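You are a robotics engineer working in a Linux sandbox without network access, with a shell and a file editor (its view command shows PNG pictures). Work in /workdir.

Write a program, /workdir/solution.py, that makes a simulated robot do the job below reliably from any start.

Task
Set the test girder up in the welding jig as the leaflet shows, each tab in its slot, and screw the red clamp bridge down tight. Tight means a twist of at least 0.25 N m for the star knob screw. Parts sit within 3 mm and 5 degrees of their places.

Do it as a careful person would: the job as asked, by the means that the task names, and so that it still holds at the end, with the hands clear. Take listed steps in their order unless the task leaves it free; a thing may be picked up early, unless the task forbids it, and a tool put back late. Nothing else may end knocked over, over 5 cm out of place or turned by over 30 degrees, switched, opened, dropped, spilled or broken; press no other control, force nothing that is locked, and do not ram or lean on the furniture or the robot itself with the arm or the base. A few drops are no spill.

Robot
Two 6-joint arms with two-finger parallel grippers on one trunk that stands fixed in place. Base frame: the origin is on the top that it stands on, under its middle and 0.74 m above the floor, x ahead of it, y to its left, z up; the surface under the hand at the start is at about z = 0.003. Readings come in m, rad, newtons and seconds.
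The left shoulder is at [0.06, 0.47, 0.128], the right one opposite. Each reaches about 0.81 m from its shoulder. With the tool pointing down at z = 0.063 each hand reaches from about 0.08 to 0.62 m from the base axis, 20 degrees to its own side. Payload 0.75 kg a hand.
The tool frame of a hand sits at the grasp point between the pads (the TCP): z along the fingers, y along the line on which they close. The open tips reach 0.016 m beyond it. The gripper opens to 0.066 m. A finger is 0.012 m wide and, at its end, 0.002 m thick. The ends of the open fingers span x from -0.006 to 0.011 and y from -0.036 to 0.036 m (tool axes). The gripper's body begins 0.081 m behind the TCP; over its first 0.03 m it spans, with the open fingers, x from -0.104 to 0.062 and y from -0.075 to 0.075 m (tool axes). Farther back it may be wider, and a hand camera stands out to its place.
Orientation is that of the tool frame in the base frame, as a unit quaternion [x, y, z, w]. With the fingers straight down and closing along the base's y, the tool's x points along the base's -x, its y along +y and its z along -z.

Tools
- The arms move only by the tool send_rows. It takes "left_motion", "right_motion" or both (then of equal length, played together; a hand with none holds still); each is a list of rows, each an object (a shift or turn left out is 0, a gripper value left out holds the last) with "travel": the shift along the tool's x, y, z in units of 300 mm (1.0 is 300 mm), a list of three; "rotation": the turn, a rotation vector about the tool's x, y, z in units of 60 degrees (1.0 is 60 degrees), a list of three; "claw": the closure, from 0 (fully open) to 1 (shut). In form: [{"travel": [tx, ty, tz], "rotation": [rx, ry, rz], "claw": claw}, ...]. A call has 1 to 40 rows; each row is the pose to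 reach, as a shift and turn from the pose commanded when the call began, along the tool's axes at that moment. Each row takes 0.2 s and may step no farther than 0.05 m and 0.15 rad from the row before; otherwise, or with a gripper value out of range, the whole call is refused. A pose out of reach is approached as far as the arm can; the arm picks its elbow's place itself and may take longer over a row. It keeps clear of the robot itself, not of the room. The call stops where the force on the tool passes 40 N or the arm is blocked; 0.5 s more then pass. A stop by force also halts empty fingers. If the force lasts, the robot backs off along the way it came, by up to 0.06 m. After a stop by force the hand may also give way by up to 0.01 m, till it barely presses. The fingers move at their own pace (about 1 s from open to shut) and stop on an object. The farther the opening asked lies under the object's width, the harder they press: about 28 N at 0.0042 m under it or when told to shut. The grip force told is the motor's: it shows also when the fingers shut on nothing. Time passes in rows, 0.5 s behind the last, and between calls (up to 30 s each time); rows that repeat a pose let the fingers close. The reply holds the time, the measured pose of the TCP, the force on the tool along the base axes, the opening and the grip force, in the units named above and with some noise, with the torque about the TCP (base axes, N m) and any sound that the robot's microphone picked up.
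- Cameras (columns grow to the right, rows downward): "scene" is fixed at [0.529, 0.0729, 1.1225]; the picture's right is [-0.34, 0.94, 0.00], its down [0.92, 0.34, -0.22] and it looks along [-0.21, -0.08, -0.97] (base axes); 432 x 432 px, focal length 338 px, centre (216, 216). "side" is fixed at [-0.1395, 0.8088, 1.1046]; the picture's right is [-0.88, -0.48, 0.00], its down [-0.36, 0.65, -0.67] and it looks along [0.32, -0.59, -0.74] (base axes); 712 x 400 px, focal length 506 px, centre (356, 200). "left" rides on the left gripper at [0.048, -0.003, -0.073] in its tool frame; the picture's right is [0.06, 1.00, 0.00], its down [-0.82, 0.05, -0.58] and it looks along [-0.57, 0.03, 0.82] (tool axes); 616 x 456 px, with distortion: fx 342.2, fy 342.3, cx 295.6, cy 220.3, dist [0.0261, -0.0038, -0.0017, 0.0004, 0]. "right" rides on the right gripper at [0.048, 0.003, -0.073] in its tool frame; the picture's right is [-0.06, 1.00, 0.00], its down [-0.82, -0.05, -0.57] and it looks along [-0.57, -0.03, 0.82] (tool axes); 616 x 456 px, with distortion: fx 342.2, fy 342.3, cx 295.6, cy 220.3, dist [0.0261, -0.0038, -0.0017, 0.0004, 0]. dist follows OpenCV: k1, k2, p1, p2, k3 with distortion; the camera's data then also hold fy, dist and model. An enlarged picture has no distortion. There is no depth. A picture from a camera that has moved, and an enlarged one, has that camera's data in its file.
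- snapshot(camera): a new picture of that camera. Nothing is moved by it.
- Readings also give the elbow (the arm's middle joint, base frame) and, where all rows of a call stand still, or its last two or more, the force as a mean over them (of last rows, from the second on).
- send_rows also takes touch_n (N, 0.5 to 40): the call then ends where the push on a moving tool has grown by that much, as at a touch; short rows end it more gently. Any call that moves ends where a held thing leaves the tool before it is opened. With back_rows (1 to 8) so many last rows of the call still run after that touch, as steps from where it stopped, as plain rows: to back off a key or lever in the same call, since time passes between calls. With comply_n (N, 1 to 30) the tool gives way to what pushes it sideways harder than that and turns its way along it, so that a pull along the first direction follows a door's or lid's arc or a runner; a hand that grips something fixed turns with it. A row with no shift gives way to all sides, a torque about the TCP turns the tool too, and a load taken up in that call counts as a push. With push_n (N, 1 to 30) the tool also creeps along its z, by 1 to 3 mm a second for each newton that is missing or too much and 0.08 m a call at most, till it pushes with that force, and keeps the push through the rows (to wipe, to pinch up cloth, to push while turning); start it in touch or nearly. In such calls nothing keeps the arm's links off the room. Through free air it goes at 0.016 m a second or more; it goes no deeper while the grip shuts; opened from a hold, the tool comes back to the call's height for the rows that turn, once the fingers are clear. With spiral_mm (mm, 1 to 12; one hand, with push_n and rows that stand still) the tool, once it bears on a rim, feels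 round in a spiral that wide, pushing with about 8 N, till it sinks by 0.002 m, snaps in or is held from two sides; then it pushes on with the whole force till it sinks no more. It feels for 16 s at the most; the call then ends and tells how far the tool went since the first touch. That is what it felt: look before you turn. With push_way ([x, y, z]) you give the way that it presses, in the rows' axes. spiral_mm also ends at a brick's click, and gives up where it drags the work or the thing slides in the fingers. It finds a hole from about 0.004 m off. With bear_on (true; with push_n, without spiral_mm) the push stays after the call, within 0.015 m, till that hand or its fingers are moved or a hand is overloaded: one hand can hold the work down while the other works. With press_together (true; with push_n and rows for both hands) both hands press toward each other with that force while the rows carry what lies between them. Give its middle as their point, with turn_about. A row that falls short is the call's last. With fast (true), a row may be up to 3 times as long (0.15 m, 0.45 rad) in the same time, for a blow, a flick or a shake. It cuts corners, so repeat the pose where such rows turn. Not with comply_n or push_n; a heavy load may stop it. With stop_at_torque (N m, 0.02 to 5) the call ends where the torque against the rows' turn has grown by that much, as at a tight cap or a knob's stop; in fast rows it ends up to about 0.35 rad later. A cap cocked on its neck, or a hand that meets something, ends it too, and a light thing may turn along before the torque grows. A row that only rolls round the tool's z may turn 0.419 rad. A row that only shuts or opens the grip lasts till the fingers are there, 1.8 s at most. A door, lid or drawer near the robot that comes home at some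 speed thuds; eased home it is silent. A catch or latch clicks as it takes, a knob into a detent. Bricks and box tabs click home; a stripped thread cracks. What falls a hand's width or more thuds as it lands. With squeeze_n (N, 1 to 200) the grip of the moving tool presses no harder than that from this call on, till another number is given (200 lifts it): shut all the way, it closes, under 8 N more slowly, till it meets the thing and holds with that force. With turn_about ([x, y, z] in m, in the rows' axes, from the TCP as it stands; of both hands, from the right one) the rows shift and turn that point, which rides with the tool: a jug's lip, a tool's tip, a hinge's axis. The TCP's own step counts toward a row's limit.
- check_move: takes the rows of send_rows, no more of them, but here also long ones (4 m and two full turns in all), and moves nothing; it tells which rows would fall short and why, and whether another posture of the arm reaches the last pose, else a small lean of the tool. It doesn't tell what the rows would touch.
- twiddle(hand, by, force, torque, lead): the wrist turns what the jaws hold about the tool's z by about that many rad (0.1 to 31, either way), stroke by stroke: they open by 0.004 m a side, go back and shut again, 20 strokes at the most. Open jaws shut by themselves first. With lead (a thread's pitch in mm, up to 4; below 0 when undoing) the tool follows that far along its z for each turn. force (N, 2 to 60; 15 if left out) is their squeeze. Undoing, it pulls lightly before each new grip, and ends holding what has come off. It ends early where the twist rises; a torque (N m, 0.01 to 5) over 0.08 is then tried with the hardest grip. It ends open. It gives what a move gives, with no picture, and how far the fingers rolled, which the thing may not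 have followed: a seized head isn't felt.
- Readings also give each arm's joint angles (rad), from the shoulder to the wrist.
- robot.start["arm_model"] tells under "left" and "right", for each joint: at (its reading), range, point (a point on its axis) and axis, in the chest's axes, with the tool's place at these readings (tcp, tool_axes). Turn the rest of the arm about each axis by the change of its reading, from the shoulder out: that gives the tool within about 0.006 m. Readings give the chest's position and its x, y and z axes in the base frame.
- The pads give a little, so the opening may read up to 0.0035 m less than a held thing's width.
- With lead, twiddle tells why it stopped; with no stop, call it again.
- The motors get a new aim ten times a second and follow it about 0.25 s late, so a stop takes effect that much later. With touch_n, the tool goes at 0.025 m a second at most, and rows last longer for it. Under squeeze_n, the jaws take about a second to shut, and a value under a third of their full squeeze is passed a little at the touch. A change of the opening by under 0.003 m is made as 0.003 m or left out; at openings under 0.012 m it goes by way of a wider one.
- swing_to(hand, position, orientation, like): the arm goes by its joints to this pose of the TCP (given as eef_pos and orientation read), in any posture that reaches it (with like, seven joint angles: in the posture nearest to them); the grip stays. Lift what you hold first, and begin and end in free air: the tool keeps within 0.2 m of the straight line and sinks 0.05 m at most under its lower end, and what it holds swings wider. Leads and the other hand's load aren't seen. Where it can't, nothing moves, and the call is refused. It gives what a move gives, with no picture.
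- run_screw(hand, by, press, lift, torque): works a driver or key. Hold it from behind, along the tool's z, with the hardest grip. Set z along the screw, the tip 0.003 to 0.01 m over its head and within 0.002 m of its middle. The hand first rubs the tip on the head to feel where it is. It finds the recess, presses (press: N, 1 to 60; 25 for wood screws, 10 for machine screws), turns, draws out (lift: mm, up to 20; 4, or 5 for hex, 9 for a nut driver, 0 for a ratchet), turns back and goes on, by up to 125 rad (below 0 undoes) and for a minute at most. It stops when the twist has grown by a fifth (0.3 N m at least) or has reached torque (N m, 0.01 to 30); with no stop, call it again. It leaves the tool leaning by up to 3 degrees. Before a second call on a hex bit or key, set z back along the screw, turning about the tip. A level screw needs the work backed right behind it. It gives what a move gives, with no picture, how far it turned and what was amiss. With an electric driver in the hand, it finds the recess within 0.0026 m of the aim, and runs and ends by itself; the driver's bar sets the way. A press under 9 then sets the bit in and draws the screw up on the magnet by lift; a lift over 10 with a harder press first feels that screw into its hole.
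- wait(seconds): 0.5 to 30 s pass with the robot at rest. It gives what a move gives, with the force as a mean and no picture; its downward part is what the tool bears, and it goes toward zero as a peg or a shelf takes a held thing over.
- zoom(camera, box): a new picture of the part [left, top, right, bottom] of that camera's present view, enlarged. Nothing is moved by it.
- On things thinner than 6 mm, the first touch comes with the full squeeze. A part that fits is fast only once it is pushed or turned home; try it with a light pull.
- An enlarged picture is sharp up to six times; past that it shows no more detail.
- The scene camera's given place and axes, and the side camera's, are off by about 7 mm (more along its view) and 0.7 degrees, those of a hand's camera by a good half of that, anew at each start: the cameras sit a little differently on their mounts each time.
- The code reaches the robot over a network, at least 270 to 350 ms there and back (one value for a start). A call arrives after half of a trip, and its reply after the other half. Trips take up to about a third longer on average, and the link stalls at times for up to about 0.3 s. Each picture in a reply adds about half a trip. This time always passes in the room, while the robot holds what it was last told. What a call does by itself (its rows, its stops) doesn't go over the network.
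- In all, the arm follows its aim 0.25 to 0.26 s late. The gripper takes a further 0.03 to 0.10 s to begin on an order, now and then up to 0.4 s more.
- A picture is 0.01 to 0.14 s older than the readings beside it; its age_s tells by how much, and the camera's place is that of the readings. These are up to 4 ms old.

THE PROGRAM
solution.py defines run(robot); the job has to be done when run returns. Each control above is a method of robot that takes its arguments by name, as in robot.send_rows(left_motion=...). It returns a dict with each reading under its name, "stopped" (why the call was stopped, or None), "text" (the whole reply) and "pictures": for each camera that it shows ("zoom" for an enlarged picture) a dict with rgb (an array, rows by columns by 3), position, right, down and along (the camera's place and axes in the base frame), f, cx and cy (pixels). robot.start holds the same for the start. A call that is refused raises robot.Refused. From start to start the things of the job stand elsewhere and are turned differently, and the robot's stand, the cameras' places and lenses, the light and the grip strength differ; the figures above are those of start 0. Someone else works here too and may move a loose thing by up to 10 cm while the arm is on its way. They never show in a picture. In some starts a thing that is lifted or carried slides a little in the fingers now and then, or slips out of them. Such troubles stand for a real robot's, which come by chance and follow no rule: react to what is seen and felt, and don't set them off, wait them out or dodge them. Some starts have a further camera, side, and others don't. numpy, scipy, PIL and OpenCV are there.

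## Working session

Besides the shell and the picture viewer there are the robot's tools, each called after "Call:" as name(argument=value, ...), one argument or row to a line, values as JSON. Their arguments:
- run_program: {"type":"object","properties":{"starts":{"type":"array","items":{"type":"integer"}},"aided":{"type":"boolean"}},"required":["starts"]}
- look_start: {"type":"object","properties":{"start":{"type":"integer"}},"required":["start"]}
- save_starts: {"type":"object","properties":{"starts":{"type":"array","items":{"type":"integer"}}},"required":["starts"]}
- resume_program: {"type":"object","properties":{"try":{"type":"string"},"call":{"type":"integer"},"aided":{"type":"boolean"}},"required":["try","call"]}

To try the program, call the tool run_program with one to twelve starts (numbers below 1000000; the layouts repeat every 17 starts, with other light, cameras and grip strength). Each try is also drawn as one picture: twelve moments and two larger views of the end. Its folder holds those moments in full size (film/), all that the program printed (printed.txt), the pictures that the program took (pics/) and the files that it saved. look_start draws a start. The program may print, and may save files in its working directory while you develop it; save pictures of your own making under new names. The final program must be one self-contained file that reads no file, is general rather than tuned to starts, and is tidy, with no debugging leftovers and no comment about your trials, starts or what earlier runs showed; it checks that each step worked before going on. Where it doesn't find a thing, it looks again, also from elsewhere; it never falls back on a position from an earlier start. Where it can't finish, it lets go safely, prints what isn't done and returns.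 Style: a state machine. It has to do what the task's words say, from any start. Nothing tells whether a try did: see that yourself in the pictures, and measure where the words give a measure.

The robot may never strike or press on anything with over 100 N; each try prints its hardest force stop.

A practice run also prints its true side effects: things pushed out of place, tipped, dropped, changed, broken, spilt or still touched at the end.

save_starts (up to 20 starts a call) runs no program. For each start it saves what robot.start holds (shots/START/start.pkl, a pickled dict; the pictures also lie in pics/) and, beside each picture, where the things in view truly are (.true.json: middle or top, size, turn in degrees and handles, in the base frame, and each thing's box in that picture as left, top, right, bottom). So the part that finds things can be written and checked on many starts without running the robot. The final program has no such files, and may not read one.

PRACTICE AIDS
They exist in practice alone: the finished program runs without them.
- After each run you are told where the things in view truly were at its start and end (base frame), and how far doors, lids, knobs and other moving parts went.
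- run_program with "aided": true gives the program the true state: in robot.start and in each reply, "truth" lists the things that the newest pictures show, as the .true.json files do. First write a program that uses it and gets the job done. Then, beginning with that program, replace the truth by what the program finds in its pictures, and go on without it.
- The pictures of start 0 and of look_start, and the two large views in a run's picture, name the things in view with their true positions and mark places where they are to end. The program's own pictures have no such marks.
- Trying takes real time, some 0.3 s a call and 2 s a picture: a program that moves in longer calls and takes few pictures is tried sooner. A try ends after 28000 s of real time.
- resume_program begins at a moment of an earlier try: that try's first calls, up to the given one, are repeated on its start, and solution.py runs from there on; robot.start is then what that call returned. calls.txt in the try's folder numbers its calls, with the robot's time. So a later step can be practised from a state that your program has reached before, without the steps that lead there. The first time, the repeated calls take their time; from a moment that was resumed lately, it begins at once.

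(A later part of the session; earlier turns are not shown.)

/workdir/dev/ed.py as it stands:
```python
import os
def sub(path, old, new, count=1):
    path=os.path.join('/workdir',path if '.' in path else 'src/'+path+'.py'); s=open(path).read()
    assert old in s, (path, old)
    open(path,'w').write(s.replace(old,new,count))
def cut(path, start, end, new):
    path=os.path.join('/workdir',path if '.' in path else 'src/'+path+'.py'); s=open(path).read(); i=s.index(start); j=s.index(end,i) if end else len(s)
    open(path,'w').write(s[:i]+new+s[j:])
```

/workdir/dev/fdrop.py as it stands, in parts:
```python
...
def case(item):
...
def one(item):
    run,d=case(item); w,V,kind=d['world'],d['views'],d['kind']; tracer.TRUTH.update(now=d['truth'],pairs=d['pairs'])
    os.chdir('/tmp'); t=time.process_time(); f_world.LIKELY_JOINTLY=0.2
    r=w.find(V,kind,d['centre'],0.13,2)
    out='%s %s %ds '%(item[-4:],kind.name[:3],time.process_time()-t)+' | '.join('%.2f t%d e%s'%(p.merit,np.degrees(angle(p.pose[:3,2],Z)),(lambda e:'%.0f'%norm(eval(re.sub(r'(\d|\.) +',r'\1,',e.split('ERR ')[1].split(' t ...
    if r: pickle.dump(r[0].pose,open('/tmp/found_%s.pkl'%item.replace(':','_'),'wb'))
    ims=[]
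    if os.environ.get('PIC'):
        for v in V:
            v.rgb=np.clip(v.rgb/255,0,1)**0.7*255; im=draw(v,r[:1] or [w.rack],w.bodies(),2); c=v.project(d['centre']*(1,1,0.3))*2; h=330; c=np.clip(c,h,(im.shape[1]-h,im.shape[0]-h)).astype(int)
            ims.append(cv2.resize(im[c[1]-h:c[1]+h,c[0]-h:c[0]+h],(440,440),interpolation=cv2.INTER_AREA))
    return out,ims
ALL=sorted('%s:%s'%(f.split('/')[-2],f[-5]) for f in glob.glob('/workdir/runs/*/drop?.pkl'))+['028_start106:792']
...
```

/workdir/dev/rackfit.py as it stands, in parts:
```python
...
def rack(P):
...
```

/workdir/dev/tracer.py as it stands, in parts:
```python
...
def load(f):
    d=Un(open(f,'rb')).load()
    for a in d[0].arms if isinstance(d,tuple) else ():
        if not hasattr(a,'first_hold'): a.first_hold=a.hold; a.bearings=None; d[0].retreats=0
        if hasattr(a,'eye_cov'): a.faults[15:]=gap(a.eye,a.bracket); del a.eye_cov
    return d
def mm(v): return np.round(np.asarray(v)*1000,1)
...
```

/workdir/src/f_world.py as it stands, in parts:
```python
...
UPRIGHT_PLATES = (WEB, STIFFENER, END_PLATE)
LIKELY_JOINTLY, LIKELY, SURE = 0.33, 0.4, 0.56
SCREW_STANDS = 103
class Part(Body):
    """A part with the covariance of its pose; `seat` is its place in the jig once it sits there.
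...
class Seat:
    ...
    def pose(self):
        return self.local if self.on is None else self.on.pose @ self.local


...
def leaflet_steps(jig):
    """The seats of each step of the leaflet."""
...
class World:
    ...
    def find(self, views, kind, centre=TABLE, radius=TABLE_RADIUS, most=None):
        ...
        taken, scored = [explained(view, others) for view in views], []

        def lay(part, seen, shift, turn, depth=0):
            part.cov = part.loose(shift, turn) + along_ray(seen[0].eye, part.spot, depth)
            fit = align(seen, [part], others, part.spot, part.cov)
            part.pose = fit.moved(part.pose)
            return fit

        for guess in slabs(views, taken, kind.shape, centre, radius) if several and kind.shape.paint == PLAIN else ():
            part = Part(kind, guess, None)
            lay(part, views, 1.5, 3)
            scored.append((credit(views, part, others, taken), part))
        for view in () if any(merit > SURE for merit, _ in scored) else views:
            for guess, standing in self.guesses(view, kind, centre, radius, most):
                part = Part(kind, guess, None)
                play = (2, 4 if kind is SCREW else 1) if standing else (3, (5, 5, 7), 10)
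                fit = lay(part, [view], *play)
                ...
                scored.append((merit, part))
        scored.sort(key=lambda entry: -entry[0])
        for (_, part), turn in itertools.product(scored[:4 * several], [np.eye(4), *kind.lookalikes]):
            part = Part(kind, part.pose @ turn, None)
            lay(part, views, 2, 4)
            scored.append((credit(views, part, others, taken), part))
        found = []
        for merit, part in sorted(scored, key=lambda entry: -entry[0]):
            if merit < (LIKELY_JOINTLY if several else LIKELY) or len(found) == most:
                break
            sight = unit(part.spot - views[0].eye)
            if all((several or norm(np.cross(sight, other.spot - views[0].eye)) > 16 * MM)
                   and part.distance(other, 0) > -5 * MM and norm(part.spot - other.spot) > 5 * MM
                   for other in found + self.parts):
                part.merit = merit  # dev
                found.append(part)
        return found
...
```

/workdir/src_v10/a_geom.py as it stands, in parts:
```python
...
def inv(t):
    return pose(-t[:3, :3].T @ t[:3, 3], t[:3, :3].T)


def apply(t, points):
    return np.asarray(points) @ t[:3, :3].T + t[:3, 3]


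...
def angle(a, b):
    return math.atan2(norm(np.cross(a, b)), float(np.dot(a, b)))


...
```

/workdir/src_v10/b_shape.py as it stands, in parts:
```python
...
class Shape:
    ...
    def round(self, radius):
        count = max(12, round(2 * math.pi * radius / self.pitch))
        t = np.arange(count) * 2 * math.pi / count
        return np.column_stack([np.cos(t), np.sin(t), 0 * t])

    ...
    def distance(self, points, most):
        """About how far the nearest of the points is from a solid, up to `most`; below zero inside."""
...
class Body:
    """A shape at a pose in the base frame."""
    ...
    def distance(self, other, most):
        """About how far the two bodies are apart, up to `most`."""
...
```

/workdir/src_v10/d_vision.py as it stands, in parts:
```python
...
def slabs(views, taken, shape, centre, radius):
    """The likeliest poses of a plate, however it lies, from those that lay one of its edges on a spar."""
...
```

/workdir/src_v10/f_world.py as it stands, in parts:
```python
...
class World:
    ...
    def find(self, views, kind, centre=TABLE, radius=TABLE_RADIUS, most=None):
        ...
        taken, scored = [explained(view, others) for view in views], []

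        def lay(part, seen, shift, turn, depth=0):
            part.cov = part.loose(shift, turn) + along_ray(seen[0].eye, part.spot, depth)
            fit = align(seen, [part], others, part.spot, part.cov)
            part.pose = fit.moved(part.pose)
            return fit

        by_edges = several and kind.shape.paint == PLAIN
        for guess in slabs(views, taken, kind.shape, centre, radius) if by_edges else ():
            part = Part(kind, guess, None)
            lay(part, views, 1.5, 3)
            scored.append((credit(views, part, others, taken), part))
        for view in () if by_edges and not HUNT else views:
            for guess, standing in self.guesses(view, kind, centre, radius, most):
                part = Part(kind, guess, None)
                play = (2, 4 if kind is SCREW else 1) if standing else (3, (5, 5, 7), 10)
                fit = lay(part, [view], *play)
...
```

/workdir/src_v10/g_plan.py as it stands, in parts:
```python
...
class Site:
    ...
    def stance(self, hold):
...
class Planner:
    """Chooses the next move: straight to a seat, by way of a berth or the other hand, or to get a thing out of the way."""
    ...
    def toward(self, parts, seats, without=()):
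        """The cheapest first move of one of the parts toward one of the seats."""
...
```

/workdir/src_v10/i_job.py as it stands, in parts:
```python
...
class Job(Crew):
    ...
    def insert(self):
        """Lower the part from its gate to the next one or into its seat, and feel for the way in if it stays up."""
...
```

```bash
cd /workdir; python - <<'E'
import sys; sys.path.insert(0,'dev')
from ed import *
sub('f_world','LIKELY_JOINTLY, LIKELY, SURE = 0.33, 0.4, 0.56','LIKELY_JOINTLY, LIKELY, LIKELY_BY_EDGES, SURE = 0.33, 0.4, 0.5, 0.56')
sub('f_world','''        for guess in slabs(views, taken, kind.shape, centre, radius) if several and kind.shape.paint == PLAIN else ():''','''        by_edges = several and kind.shape.paint == PLAIN
        for guess in slabs(views, taken, kind.shape, centre, radius) if by_edges else ():''')
sub('f_world','if merit < (LIKELY_JOINTLY if several else LIKELY) or len(found) == most:','if merit < (LIKELY_BY_EDGES if by_edges else LIKELY_JOINTLY if several else LIKELY) or len(found) == most:')
E
cat dev/exp6.py; cat dev/tracer.py; cat dev/plan_test.py
```

```text
"""Collects ring views of plates that were let fall."""
import tracer,traceback,time,os,pickle
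from tracer import *
def trial(job,part,rng,k):
    w=job.world; P=job.planner; kind=part.kind
    site=P.site(part); picks=sorted([s for a in job.arms for s in site.shortlist(a)],key=lambda s:s.cost)
    if not picks: log('NO PICK',kind.name); return
    pick=picks[rng.integers(min(3,len(picks)))]; arm=pick.arm
    job.move=Move(part,pick,pick,Seat(kind,None,part.pose),0)
    if k==0 or kind is not STIFFENER: job.examine(part,pick)
    pick=P.site(part).stance((arm,pick.grip)) or pick; job.move.pick=job.move.place=pick
    share=rng.random()<0.35; full=pick.rise
    if not share: pick.rise=rng.uniform(22,60)*MM
    job.grasp()
    if share:
        to=(w.jig.place-part.place)*(1,1,0)*rng.uniform(0.15,1)+Z*0.03
        q=arm.solve(shifted(arm.tool(),to))
        if q is not None: job.travel(arm,q)
    else: arm.follow(arm.line(nudged(arm.tool(),np.r_[rng.normal(size=2)*2*MM,0,rng.normal(size=3)*2*DEG])))
    log('DROP',kind.name,'from',mm(part.spot))
    arm.spread_fingers(arm.width+12*MM); arm.take(None,None); w.parts.remove(part)
    arm.reach(arm.tool()@pose(-Z*50*MM),10*MM)
    look(job,part,k)
def look(job,part,k):
    w=job.world; views=job.surround(part.spot)
    Pk(open('drop%d.pkl'%k,'wb')).dump(dict(world=w,views=views,kind=part.kind,centre=part.spot,truth=list(tracer.TRUTH.get('now',[])),pairs=tracer.TRUTH.get('pairs'),arms=job.arms))
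    w.parts+=w.find(views,part.kind,part.spot,0.13,1)
def run(robot,limit):
    job,first=tracer.begin(robot); tracer.STOP[0]=lambda job,name: name=='choose'
    n=int(os.getcwd().split('start')[-1]); rng=np.random.default_rng(n)
    job.run(first); tracer.STOP[0]=None
    order=[p for kinds in((BOTTOM_FLANGE,),(WEB,),(STIFFENER,END_PLATE),(TOP_FLANGE,)) for p in rng.permutation([p for p in job.world.parts if p.kind in kinds])]
    order=order[2:8]+order[:2]+order[8:] if n%2 else order[2:5]+order[1:2]+order[5:]+order[:1]
    for k,part in enumerate(order):
        if time.time()-tracer.T0>limit: break
        try: trial(job,part,rng,k)
        except Exception:
            log(traceback.format_exc()); print(traceback.format_exc()[-150:])
            try:
                job.robot.wait(seconds=1)
                for a in job.arms:
                    if a.load: a.spread_fingers(a.width+12*MM); w=job.world; w.parts.remove(a.load); a.take(None,None); a.reach(a.tool()@pose(-Z*50*MM),10*MM); look(job,part,k)
                    elif clearance(a,a.q,job.obstacles(a),15*MM)<15*MM: a.spread_fingers(a.width+10*MM); a.reach(a.tool()@pose(-Z*60*MM),10*MM)
            except Exception: log(traceback.format_exc())
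"""Logging and checkpoints for practice runs."""
import sys,os,pickle,time,traceback,io
os.environ['OMP_NUM_THREADS']=os.environ['OPENBLAS_NUM_THREADS']='1'
sys.path[:0]=['/workdir/src','/workdir/dev']
import numpy as np, cv2
cv2.setNumThreads(1)
import a_geom,b_shape,c_models,d_vision,e_arm,f_world,g_plan,h_crew,i_job
from i_job import *
MODS=[a_geom,b_shape,c_models,d_vision,e_arm,f_world,g_plan,h_crew,i_job]
np.set_printoptions(precision=2,suppress=True,linewidth=200)
LOG=None; T0=time.time(); JOB=None; BOT=None
def log(*a):
    if LOG: print('%4d %5.0f'%(BOT.n,time.time()-T0),*a,file=LOG,flush=True)
class Bot:
    def __init__(s,r,n=0): s.r=r; s.n=n; s.start=r.start; s.Refused=r.Refused; s.last=None; s.t=0
    def __getattr__(s,name):
        f=getattr(s.r,name)
        def call(**kw):
            r=f(**kw); s.n+=1
            if 'time' in r: s.last=r
            note_truth(r)
            odd={k:v for k,v in kw.items() if not k.endswith('motion') and k not in('camera','box')}
            txt=[l for l in r['text'].split('\n') if l and not any(l.startswith(p) for p in('time','left_','right_','chest','picture','Picture','left joints allow','right joints allow')) and 'joints allow' not in l]
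            odd.pop('stop_at_torque',0)
            if name not in('snapshot','zoom','swing_to') and (odd or r.get('stopped') or txt): log('   call',name,{k:np.round(v,2).tolist() if not isinstance(v,str) else v for k,v in odd.items()},r.get('stopped'),' | '.join(txt)[:700])
            return r
        return call
def registry():
    reg={}
    for k,v in vars(i_job).items():
        if isinstance(v,Shape): reg[k]=v
        if isinstance(v,Kind):
            reg[k]=v; reg[k+'.shape']=v.shape
            for i,g in enumerate(v.grips): reg['%s.%d'%(k,i)]=g
    for k,v in FINGERS.items(): reg['finger%d'%k]=v
    return reg
REG=registry(); IDS={id(v):k for k,v in REG.items()}
class Pk(pickle.Pickler):
    def persistent_id(s,o):
        if isinstance(o,Bot): return 'bot'
        if isinstance(o,np.ndarray) and o.ndim==3 and o.size>1e5: return 'img'
        return IDS.get(id(o))
class Un(pickle.Unpickler):
    def persistent_load(s,k): return BOT if k=='bot' else None if k=='img' else REG.get(k)
def load(f):
    d=Un(open(f,'rb')).load()
    for a in d[0].arms if isinstance(d,tuple) else ():
        if not hasattr(a,'first_hold'): a.first_hold=a.hold; a.bearings=None; d[0].retreats=0
        if hasattr(a,'eye_cov'): a.faults[15:]=gap(a.eye,a.bracket); del a.eye_cov
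    return d
def mm(v): return np.round(np.asarray(v)*1000,1)
def step(g): return '%s %s°'%(mm(g[:3]),np.round(np.degrees(g[3:]),1))
def patch(cls,name):
    def deco(f):
        old=getattr(cls,name); setattr(cls,name,lambda s,*a,**k:f(old,s,*a,**k))
    return deco
FITS=[]
_align=d_vision.align
def align2(*a):
    f=_align(*a); FITS.append(f); del FITS[:-60]; return f
for m in MODS[3:]: m.align=align2
def keep(tag,view,bodies,others,extra=None):
    if os.path.isdir('fit'):
        Pk(open('fit/%04d_%s.pkl'%(getattr(view,'n',BOT.n),tag),'wb')).dump(dict(view=view,bodies=bodies,others=others,extra=extra))
@patch(Arm,'look')
def _(old,s,*a,**k):
    v=old(s,*a,**k); v.n=BOT.n; v.hand=s.hand; return v
@patch(World,'anchor')
def _(old,s,view,fixture):
    p,cov=view.pose,view.cov; r=old(s,view,fixture); f=FITS[-1]
    if r or f.extent: log('   anchor',getattr(view,'hand','scene'),fixture.name,'OK' if r else 'FAIL','s%.2f a%d st%.1f'%(f.support,f.amount,f.strain),step(gap(p,view.pose)))
    B=[fixture]+[p for p in s.parts if p.seat and p.kind is not SCREW and fixture is s.jig]
    if r or f.extent: keep('anchor',view,B,s.bodies(*B),(p,cov))
    return r
@patch(World,'track')
def _(old,s,views,part,*guesses,**kw):
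    p=part.pose; del FITS[:]; r=old(s,views,part,*guesses,**kw); ns=len(part.kind.spins); F=FITS[-len(guesses)*ns:]
    F=[max(F[i*ns:i*ns+ns],key=lambda f:f.merit) for i in range(len(guesses))]
    k=int(np.argmax([f.merit-g[2] for f,g in zip(F,guesses)])); f=F[k]
    log('   track','+'.join(getattr(v,'hand','scene')[0] for v in views),part.name,r and True,'g%d'%k,'m'+'/'.join('%.0f'%f.merit for f in F),'s%.2f a%d st%.1f'%(f.support,f.amount,f.strain),step(gap(p,part.pose)) if r else '',*(['slip']+['%.1f'%(norm(x[:3])*1000) for x in f.slips] if kw.get('slack') else []),'at',mm(part.spot),true_error(s,part))
    for v in views: keep('track_'+part.name.split()[-1]+('_seated' if part.seat else ''),v,[part],s.bodies(part),(p,guesses,kw))
    return r
TRUTH={}
WORDS={'stop disc':'disc','brass stud':'stud','web':'web plate'}
def true_error(w,part):
    if not TRUTH or not w.jig: return ''
    def centre(p):
        return p.middle
    pairs=[]
    for p in w.parts:
        if p.seat and p.kind is DISC:
            c=[np.array(t['centre']) for t in TRUTH.get('discs',[])]
            if c:
                t=min(c,key=lambda t:norm(t-p.middle))
                if norm(t-p.middle)<0.02: pairs.append((apply(p.seat.pose,p.shape.middle),t))
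    if len(pairs)<3: pairs=TRUTH.get('pairs',[])
    if len(pairs)<3: return ''
    a,b=np.array(pairs).transpose(1,0,2); za,zb=(a-a.mean(0))[:,:2]@(1,1j),(b-b.mean(0))[:,:2]@(1,1j)
    R=rot(Z*np.angle(np.vdot(za,zb))); est=R@(part.middle-a.mean(0))+b.mean(0)
    c=[t for t in TRUTH.get('now',[]) if WORDS.get(part.name,part.name) in t['name']]
    if not c: return ''
    t=min(c,key=lambda t:norm(np.array(t['centre'])-est))
    return 'ERR %s tilt %s/%.0f'%(mm((est-t['centre'])@w.jig.pose[:3,:3]),t['tilt'],np.degrees(min(angle(part.pose[:3,2],Z),angle(part.pose[:3,2],-Z))))
def register(job,start):
    T=start.get('truth'); pairs=[]
    if not T: return
    T=T if isinstance(T,list) else T.get('things',[])
    for it in range(2):
        off=np.median([t-m for m,t in pairs],axis=0) if pairs else 0; pairs=[]
        for p in job.world.parts:
            c=[np.array(t['centre']) for t in T if WORDS.get(p.name,p.name) in t['name']]
            if c and p.kind in (DISC,STUD,WEB,TOP_FLANGE,BOTTOM_FLANGE):
                t=min(c,key=lambda t:norm(t-p.middle-off))
                if norm(t-p.middle-off)<(0.012 if it else 0.035): pairs.append((p.middle,t))
    TRUTH['pairs']=pairs
def note_truth(r):
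    T=r.get('truth')
    if not T or not r.get('pictures'): return
    T=T if isinstance(T,list) else T.get('things',[])
    now={(t['name'],tuple(np.round(t['centre'],2))):t for t in T}
    TRUTH['now']=list(T)+[t for t in TRUTH.get('prev',[]) if not any(u['name']==t['name'] and norm(np.array(u['centre'])-t['centre'])<0.015 for u in T)]
    TRUTH['prev']=list(T)
    D=[t for t in T if 'disc' in t['name']]
    TRUTH['discs']=D+[t for t in TRUTH.get('discs',[]) if not any(norm(np.array(u['centre'])-t['centre'])<0.02 for u in D)]
@patch(World,'find')
def _(old,s,views,kind,*a,**k):
    for view in views: keep('find_'+kind.name.split()[-1],view,[],s.bodies(),(kind,a,k,s))
    t=time.process_time(); r=old(s,views,kind,*a,**k)
    log('   find',len(views),kind.name,'%.1fs'%(time.process_time()-t),*['%.2f%s t%d'%(p.merit,mm(p.spot).round(),np.degrees(angle(p.pose[:3,2],Z)))+' '+true_error(s,p) for p in r]); return r
@patch(Arm,'learn_fingers')
def _(old,s):
    r=old(s); log('   fingers',s.hand,r,' '.join('%.2f'%f.support for f in FITS[-18:]),step(gap(s.mount,s.eye))); return r
@patch(Arm,'follow')
def _(old,s,way,*a,**k):
    old(s,way,*a,**k); log('   follow',s.hand,len(way),'miss',step(gap(s.tool(way[-1]),s.tool())),'at',mm(s.tool()[:3,3]).round(),'w%.1f'%(s.width*1000),'F',np.round(BOT.last[s.hand+'_ft_force']))
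@patch(Arm,'spread_fingers')
def _(old,s,w,*a,**k):
    t=s.tool(); old(s,w,*a,**k); log('   claw',s.hand,'%.1f -> %.1f'%(w*1000,s.width*1000),'moved',step(gap(t,s.tool())))
@patch(Job,'gauge')
def _(old,s,arm,gate=None,*a):
    h=arm.hold; r=old(s,arm,gate,*a); p=arm.load
    if gate is not None:
        G=s.goal(gate,0); toes=Body(p.shape,G).toes; d=(apply(p.pose,toes)-apply(G,toes))@s.world.jig.pose[:3,:3]
        log('  GAUGE toes',mm(d.mean(0)),'turn',np.round(np.degrees(gap(G,p.pose)[3:])@s.world.jig.pose[:3,:3],1),'hold',step(gap(h,arm.hold)))
    else: log('  HOLD',step(gap(h,arm.hold)))
    return r
@patch(Arm,'advance')
def _(old,s,tool,way,*a):
    n=BOT.n; r=old(s,tool,way,*a); log('   advance',s.hand,BOT.n-n,'short %.1f'%(r*1000),'miss',step(gap(tool,s.tool())),'w%.1f'%(s.width*1000),'F',np.round(BOT.last[s.hand+'_ft_force'])); return r
@patch(Arm,'roll')
def _(old,s,to,*a,**k):
    t=s.tool(); r=old(s,to,*a,**k); log('   roll',s.hand,'to %.2f q %.3f twist %.2f'%(to,s.q[5],s.twist),mm(gap(t,s.tool())[:3]),'w%.1f'%(s.width*1000),'CUT' if r else ''); return r
@patch(Arm,'sync')
def _(old,s):
    t=s.tool(); n=BOT.n; old(s); log('   sync',s.hand,'OK' if BOT.n>n else 'REFUSED',step(gap(t,s.tool())))
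@patch(Arm,'learn_friction')
def _(old,s,before,moved):
    print(s.hand,s.load.name.replace(' ','_') if s.load else '-',*np.round(np.r_[s.q,s.command-s.q,s.heading,moved],4),file=open('lead.txt','a')); old(s,before,moved)
def describe(job):
    m=job.move
    if not m: return ''
    lean=lambda s:np.degrees(angle(s.tool[:3,2],-Z)) if s else -1
    return '%s %s %s -> %s %s lean %d/%d cost %.1f'%(m.pick.arm.hand,m.part.name,mm(m.part.spot).round(),m.seat.on.name if m.seat.on else 'table',mm(m.seat.local[:3,3]).round(),lean(m.pick),lean(m.place),m.cost)
STATES=[n for n in('survey learn_arms choose search retrace inspect grasp straighten carry offer line_up insert set_down release verify tighten turn pull_tight recover put_back review_all finish give_up').split() if hasattr(Job,n)]
STOP=[None]
def hook(name):
    @patch(Job,name)
    def _(old,s):
        Pk(open('ck/%04d_%s.pkl'%(BOT.n,name),'wb')).dump((s,name,BOT.n))
        log('==',name,describe(s) if name in('inspect','grasp') else '')
        if STOP[0] and STOP[0](s,name): log('STOP'); return None
        t=time.process_time(); m=s.move
        try: r=old(s)
        except Trouble as e: log('!! TROUBLE',e); raise
        if name=='learn_arms': register(s,BOT.start)
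        if name=='verify' and m: log('  VERIFY',m.part.name,'LEANS' if m.part.leans else 'seated' if m.part.seat else 'not seated',step(gap(m.seat.pose,m.part.twin_near(m.seat.pose))))
        if time.process_time()-t>8: log('   cpu %.0f s'%(time.process_time()-t))
        return r
for n in STATES: hook(n)
RESTEP=True
def restep(job):
    new=leaflet_steps(job.world.jig) if job.world.jig else []
    for a,b in zip(sum(job.world.steps,[]),sum(new,[])): a.gates,a.local=b.gates,b.local
def begin(robot,ck=None):
    global LOG,BOT,T0
    T0=time.time(); LOG=open('log.txt','w'); BOT=Bot(robot)
    for d in('ck','fit'): os.makedirs(d,exist_ok=True)
    if ck is None: job=Job(BOT); return job,job.wake
    job,name,BOT.n=load(ck); job.planner.__class__=Planner
    for p in job.world.parts: p.shape=p.kind.shape
    if RESTEP: restep(job)
    for a in job.arms: a.read(robot.start) if 'time' in robot.start else None
    for a in job.arms:
        if not hasattr(a,'friction'): a.friction=FRICTION.copy(); a.sync()
    for b,sh in((job.world.rack,RACK),(job.world.block,BLOCK)):
        if b: b.shape=sh
    return job,getattr(job,name)
def go(robot,ck=None,stop=None,state=None):
    job,first=begin(robot,ck); STOP[0]=stop
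    try: job.run(getattr(job,state) if state else first)
    except Exception: log(traceback.format_exc()); print(traceback.format_exc()[-400:])
    print('calls',BOT.n,'real %d s cpu %d s'%(time.time()-T0,time.process_time()),'seated',sum(bool(p.seat) for p in job.world.parts))
    return job
import sys,pickle,time; sys.path[:0]=['/workdir/src','/workdir/dev']
from g_plan import *
np.set_printoptions(precision=2,suppress=True,linewidth=170)
class R: start=pickle.load(open('/workdir/shots/3/start.pkl','rb'))
KINDS={k.name:k for k in NEEDED}
def setup(n):
    arms=[Arm(R,h) for h in HANDS]; w=World([a.foot for a in arms])
    _,F=pickle.load(open(f'/workdir/dev/fx{n}.pkl','rb'))
    w.jig,w.block,w.rack,w.leaflet=[Body(s,f,nm) for s,f,nm in zip((JIG,BLOCK,RACK,LEAFLET),F,('jig','block','rack','leaflet'))]
    w.parts=[Part(KINDS[k],T,None) for k,T in pickle.load(open(f'/workdir/dev/pt{n}.pkl','rb'))]
    w.steps=leaflet_steps(w.jig)
    return arms,w
def lean(s): return np.degrees(angle(s.tool[:3,2],-Z)) if s else -1
if __name__=='__main__':
  for n in map(int,sys.argv[1:]):
    arms,w=setup(n); P=Planner(w,arms); out=[]; T0=time.time()
    for it in range(40):
        seats=w.open_seats()
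        if not seats: break
        if not [p for p in w.parts if p.kind is seats[0].kind and not p.seat]:
            p=Part(seats[0].kind,seats[0].pose,None); p.seat=seats[0]; w.parts.append(p); continue
        t=time.time(); m=P.next_move(seats)
        if not m:
            p=[p for p in w.parts if p.kind is seats[0].kind and not p.seat][0]
            out.append('NOPLAN:%s@%s(%ds)'%(p.name[:6],(p.spot*1000).round(),time.time()-t)); p.pose=seats[0].pose; p.seat=seats[0]; continue
        final=m.seat in seats
        out.append('%s%s:%s%.1f[%d,%d|%d,%d]%s'%(m.part.name.split()[-1][:4],'' if final else '>'+(m.seat.on.name if m.seat.on else 'table'),m.pick.arm.hand[0].upper(),m.cost,lean(m.pick),lean(m.place),(m.pick.opening-m.pick.grip.width)*500,(m.place.opening-m.pick.grip.width)*500 if m.place else -1,'(%ds)'%(time.time()-t) if time.time()-t>4 else ''))
        m.part.pose=m.seat.pose; m.part.seat=m.seat if final else None
    print(n,'L%d'%(n%17),round(time.time()-T0),' '.join(out),flush=True)
```

```bash
cd /workdir/dev; cat > pdrop.py <<'E'
"""can the planner bring each dropped plate to its seat?"""
from fdrop import *
import tracer
def plan(item):
    run,d=case(item); w,kind=d['world'],d['kind']
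    f='/tmp/found_%s.pkl'%item.replace(':','_')
    if 'arms' not in d or not os.path.exists(f): return ''
    arms=d['arms']; part=Part(kind,pickle.load(open(f,'rb')),None)
    w.parts=[p for p in w.parts if p.distance(w.jig,0.02)>0.015 or p.kind in(DISC,STUD,SCREW,BRIDGE)]+[part]
    w.steps=leaflet_steps(w.jig)
    for st in w.steps:
        if st[0].kind is kind: break
        for seat in st:
            c=[p for p in w.parts if p.kind is seat.kind and not p.seat and p.kind in (DISC,STUD)]
            p=c[0] if c else Part(seat.kind,seat.pose,None)
            if not c:
                if Body(seat.kind.shape,seat.pose).distance(part,0.001)<0: continue
                w.parts.append(p)
            p.pose,p.seat=seat.pose,seat
    P=Planner(w,arms); t=time.process_time(); seats=st
    out=[]
    for it in range(4):
        m=P.toward([part],seats)
        if not m:
            site=P.site(part); out.append('NOPLAN opts%d ok%d'%(len(site.options),sum(bool(site.stance(h)) for h in site.options))); break
        out.append('%s%.0f'%('seat' if m.seat in seats else 'berth',m.cost)+('' if m.place else 'H'))
        if m.seat in seats: break
        part.pose=m.seat.pose
    loc=inv(w.rack.pose)@part.pose
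    return '%s %s t%d rack%s %s %ds'%(item[-4:],kind.name[:3],np.degrees(angle(part.pose[:3,2],Z)),mm(apply(loc,kind.spot)).round(),' '.join(out),time.process_time()-t)
if __name__=='__main__':
    items=[[x for x in ALL if x.endswith(a)][0] for a in sys.argv[1:]] or ALL
    print('\n'.join(Pool(2).map(plan,items,1)))
E
time python pdrop.py
```

```text
19:0 sti t0 rack[226.  68.  40.] berth11 seat0 5s
19:2 end t54 rack[200. -80.  49.] seat4 0s
19:3 end t0 rack[ 225. -113.   40.] seat0 0s
19:4 sti t0 rack[226. 112.  40.] berth8 seat0 1s
19:5 sti t90 rack[  79. -310.   32.] NOPLAN opts109 ok0 1s
19:6 bot t0 rack[-4. -2. 23.] seat0 0s
19:8 top t0 rack[90.  2. 23.] seat0 0s
22:0 end t104 rack[264. -94.  29.] NOPLAN opts22 ok0 0s
22:1 sti t89 rack[ 120. -232.   32.] seat16H 3s
22:3 web t0 rack[152.  -8.  58.] seat0 0s
22:4 end t89 rack[ 198. -308.    3.] seat4 0s
22:5 sti t0 rack[226. -22.  40.] berth7 seat0 4s
22:6 sti t89 rack[  44. -232.   32.] NOPLAN opts34 ok0 0s
22:8 bot t0 rack[-7. -1. 23.] seat0 0s
24:0 sti t90 rack[194. 113.  22.] seat16H 4s
24:2 end t90 rack[311.  39.   3.] seat7 0s
24:3 web t89 rack[190.   4.  25.] seat16H 2s
24:6 end t0 rack[ 232. -119.   57.] seat0 0s
24:7 top t5 rack[  79. -109.   27.] seat0 0s
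24:8 bot t179 rack[-4.  0. 23.] seat0 0s
30:0 end t90 rack[ 219. -280.    3.] berth13 seat3 3s
30:2 end t83 rack[211. -98.  25.] seat2 0s
30:3 web t7 rack[155.  -3.  45.] seat0 0s
30:5 sti t89 rack[ 109. -150.   12.] seat19H 3s
30:6 sti t12 rack[216. -19.  45.] seat0 0s
30:7 top t179 rack[87.  3. 22.] seat0 0s
30:8 bot t0 rack[  48. -319.   33.] seat0 0s

real	0m17.273s
user	0m32.803s
sys	0m0.199s
```

```bash
cd /workdir; tail -n 2 runs/022*/printed.txt runs/023*/printed.txt runs/028*/printed.txt | cut -c1-200; cat dev/sum.sh; cat dev/lg.sh; for r in 022_start70; do awk '{print $3}' runs/$r/calls.txt | sed 's/(.*//' | sort | uniq -c | sort -rn | head; head -5 runs/$r/calls.txt | cut -c1-200; done
```

```text
==> runs/022_start68/printed.txt <==
calls 266 real 1278 s cpu 133 s seated 5

==> runs/022_start69/printed.txt <==
Trouble: the right arm stopped: stopped in row 3 (right hand): the force on the tool passed its limit at 44 N (the readings are from after the stop); the commanded pose is now the measured one
calls 351 real 1988 s cpu 192 s seated 1

==> runs/022_start70/printed.txt <==
The girder is set up and clamped.
calls 1037 real 3992 s cpu 243 s seated 19

==> runs/022_start71/printed.txt <==
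The girder is set up and clamped.
calls 1067 real 3895 s cpu 180 s seated 19

==> runs/023_start85/printed.txt <==
Trouble: the left arm stopped: stopped in row 4 (left hand): the held thing left the tool; the commanded pose is now the measured one
calls 282 real 823 s cpu 71 s seated 5

==> runs/023_start86/printed.txt <==
Trouble: the left arm stopped: out of reach
calls 438 real 1237 s cpu 111 s seated 7

==> runs/023_start89/printed.txt <==
Trouble: the left arm stopped: stopped in row 3 (left hand): the force on the tool passed its limit at 40 N (the readings are from after the stop); the commanded pose is now the measured one
calls 586 real 1555 s cpu 126 s seated 7

==> runs/023_start93/printed.txt <==
Trouble: the left arm stopped: out of reach
calls 364 real 913 s cpu 65 s seated 7

==> runs/028_start102/printed.txt <==
Trouble: the stiffener is not where it should be in the fingers
calls 531 real 1279 s cpu 87 s seated 10

==> runs/028_start103/printed.txt <==
Trouble: the star knob screw is not where it should be in the fingers
calls 1031 real 2674 s cpu 311 s seated 17

==> runs/028_start106/printed.txt <==
Trouble: the stop disc is no longer where it was
calls 870 real 2318 s cpu 383 s seated 12

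==> runs/028_start110/printed.txt <==
Trouble: the stop disc does not go into its seat
calls 327 real 790 s cpu 62 s seated 1
#!/bin/bash
# sum.sh run : one line per move, with troubles
awk '/== grasp|TROUBLE|VERIFY.*(LEANS|not seated)|== search|== give_up|== finish|== straighten|== put_back|STOP|Traceback|Error|cpu|sound|stopped/' /workdir/runs/$1/log.txt | grep -v "torque grew" | sed -E 's/^ *([0-9]+) +[0-9]+ +/\1 /; s/  +/ /g; s/\[ /[/g; s/\.([] ])/\1/g; s/== grasp //; s/(left|right) /\1:/; s/left:/L /; s/right:/R /; s/stop disc/disc/; s/star knob //; s/cost /c/' | cut -c1-${W:-130}
#!/bin/bash
# lg.sh run from to [exclude-regex]
awk -v a=$2 -v b=$3 '$1>=a && $1<=b' /workdir/runs/$1/log.txt | grep -v "None stops so far\|${4:-anchor}" | sed -E 's/^ *([0-9]+) +[0-9]+ +/\1 /; s/  +/ /g; s/\[ /[/g' | cut -c1-${W:-150}
   1037 s
1 0.9 s swing_to
2 2.0 s swing_to
3 5.5 s send_rows
4 8.6 s send_rows
5 9.0 s snapshot
```

```bash
cd /workdir; grep -n -B6 "no longer where" runs/028_start103/log.txt runs/028_start106/log.txt | cut -c1-220 | sed 's/runs.028_start//' | head -40; grep -h "track.*False" runs/029_*/log.txt | cut -c1-200; cat dev/show.py
```

```text
103/log.txt-810- 476  1242    call send_rows {} None stops so far: 1, the hardest at 40 N
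103/log.txt-811- 476  1242    follow left 1 miss [-1.2 -1.9  1.5] [-0.3 -0.3 -0.2]° at [379. 484. 114.] w65.6 F [-8. -1. -1.]
103/log.txt-812- 477  1244    call send_rows {} None stops so far: 1, the hardest at 40 N
103/log.txt-813- 477  1244    claw left 23.0 -> 23.1 moved [ 1.1  0.4 -0.1] [-0.  -0.   0.5]°
103/log.txt-814- 478  1245    anchor left rack OK s0.55 a147 st1.7 [ 0.5  0.7 -0.3] [-0.   0.1  0.1]°
103/log.txt-815- 478  1245    track l web False g0 m2/-5 s0.37 a40 st0.3  at [380.2 482.4  40. ] ERR [ 0.2  0.3 -0. ] tilt 0/0
103/log.txt:816: 478  1245 !! TROUBLE the web is no longer where it was
--
106/log.txt-66-  56   167    find 1 stop disc 1.1s 0.68[ 493. -499.   26.] t0 ERR [ 0.5  0.2 -1.6] tilt 0/1
106/log.txt-67-  56   167    track r stop disc True g0 m38 s0.68 a45 st0.0 [ 0.  0. -0.] [ 0. -0.  0.]° at [ 493.4 -499.2   25.6] ERR [ 0.5  0.2 -1.6] tilt 0/1
106/log.txt-68-  56   167 == grasp right stop disc [ 493. -499.   27.] -> jig [ 50. -75.   0.] lean 0/0 cost 0.2
106/log.txt-69-  57   169    follow right 1 miss [-0.5 -1.1  0.1] [-0.1  0.1 -0. ]° at [ 496. -500.   84.] w66.0 F [ 3. -1.  5.]
106/log.txt-70-  58   170    claw right 60.8 -> 60.8 moved [ 0.1  1.  -0.7] [ 0.1 -0.1 -0.3]°
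106/log.txt-71-  59   171    track r stop disc False g0 m-68/-72 s0.01 a1 st0.4  at [ 492.9 -499.2   27.1] ERR [-0.1  0.2 -0.1] tilt 0/1
106/log.txt:72:  59   171 !! TROUBLE the stop disc is no longer where it was
 186   531    track l web False g0 m7/1 s0.37 a46 st0.6  at [394.7 373.7  39.4] ERR [ 0.4 -0.4 -0.8] tilt 5/4
 103   285    track l stiffener False g0 m-2 s0.37 a7 st0.7  at [455.7 507.7  39.5] ERR [ 1.   0.4 -0.4] tilt 0/0
 103   285    track l end plate False g0 m-2 s0.34 a5 st0.2  at [455.7 254.3  44.6] ERR [ -1.3 -28.    5.6] tilt 5/45
 126   361    track l end plate False g0 m-28 s0.16 a12 st0.2  at [455.7 254.3  44.6] ERR [ -1.3 -28.    5.6] tilt 5/45
 124   354    track l stiffener False g0 m-14/-20 s0.12 a3 st0.6  at [448.6 414.6  39.6] ERR [-57.2 -29.4  25.7] tilt 94/0
 128   358    track l stiffener False g0 m-12/-14 s0.14 a4 st0.6  at [447.6 459.4  39.5] ERR [ 28.9 -45.   14.6] tilt 90/2
 102   291    track l stiffener False g0 m-2 s0.37 a7 st0.7  at [460.8 508.3  39.5] ERR [-0.6  0.7 -0.4] tilt 0/0
"""show.py run out cols size item...   item = call[:raw]; draws the last fit of that call, cropped round the part"""
import sys,glob,os; sys.path[:0]=['/workdir/dev']
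import tracer; from tracer import *
from util import draw,mont,filepic
def picfile(run,n):
    calls=[int(l.split()[0]) for l in open(f'/workdir/runs/{run}/calls.txt') if l.split()[-1] in('snapshot','zoom')]
    fs=sorted([f for f in glob.glob(f'/workdir/runs/{run}/pics/*.png') if not os.path.basename(f).startswith('000')],key=lambda f:int(os.path.basename(f).split('_')[0]))
    return fs[calls.index(n)-len(calls)]
def view_of(run,f):
    d=load(f); v=d['view']; n=int(os.path.basename(f)[:4])
    p=filepic(picfile(run,n)); w=View(p); v.rgb,v.smooth,v.grain=w.rgb,w.smooth,w.grain
    return d,v
def crop(run,item,size,half=None):
    n,*opt=item.split(':'); tag=[o for o in opt if o not in('raw','all','full')]
    fs=sorted(glob.glob(f'/workdir/runs/{run}/fit/{int(n):04d}_{tag[0] if tag else "track"}*.pkl'),key=lambda f:('seated' not in f,os.path.getmtime(f))) or glob.glob(f'/workdir/runs/{run}/fit/{int(n):04d}_*.pkl')
    d,v=view_of(run,fs[-1]); B=d['bodies']; sc=3
    v.rgb0=v.rgb; g=np.clip(v.rgb/255,0,1)**0.65*255; v.rgb=g
    if 'raw' in opt or not B: im=cv2.resize(g[:,:,::-1].astype(np.uint8),None,fx=sc,fy=sc,interpolation=cv2.INTER_CUBIC)
    elif 'all' in opt: im=draw(v,[b for b in B+d['others'] if len(b.shape.samples)],[],sc)
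    else: im=draw(v,B,d['others'],sc)
    if B and 'full' not in opt:
        px=v.project(apply(B[0].pose,B[0].shape.hull))*sc; px=np.clip(px,0,(im.shape[1],im.shape[0])); c=(px.min(0)+px.max(0))/2; h=min(np.ptp(px,axis=0).max()*0.62+20,im.shape[0]/2)
        c=np.clip(c,h,(im.shape[1]-h,im.shape[0]-h)); im=im[int(c[1]-h):int(c[1]+h),int(c[0]-h):int(c[0]+h)]
    return cv2.resize(im,(size,size*im.shape[0]//im.shape[1]),interpolation=cv2.INTER_AREA)
if __name__=='__main__':
    run,cols,size=sys.argv[1],int(sys.argv[2]),int(sys.argv[3]); items=sys.argv[4:]
    mont([crop(run,i,size) for i in items],'/tmp/s.png',cols,None,items)
```

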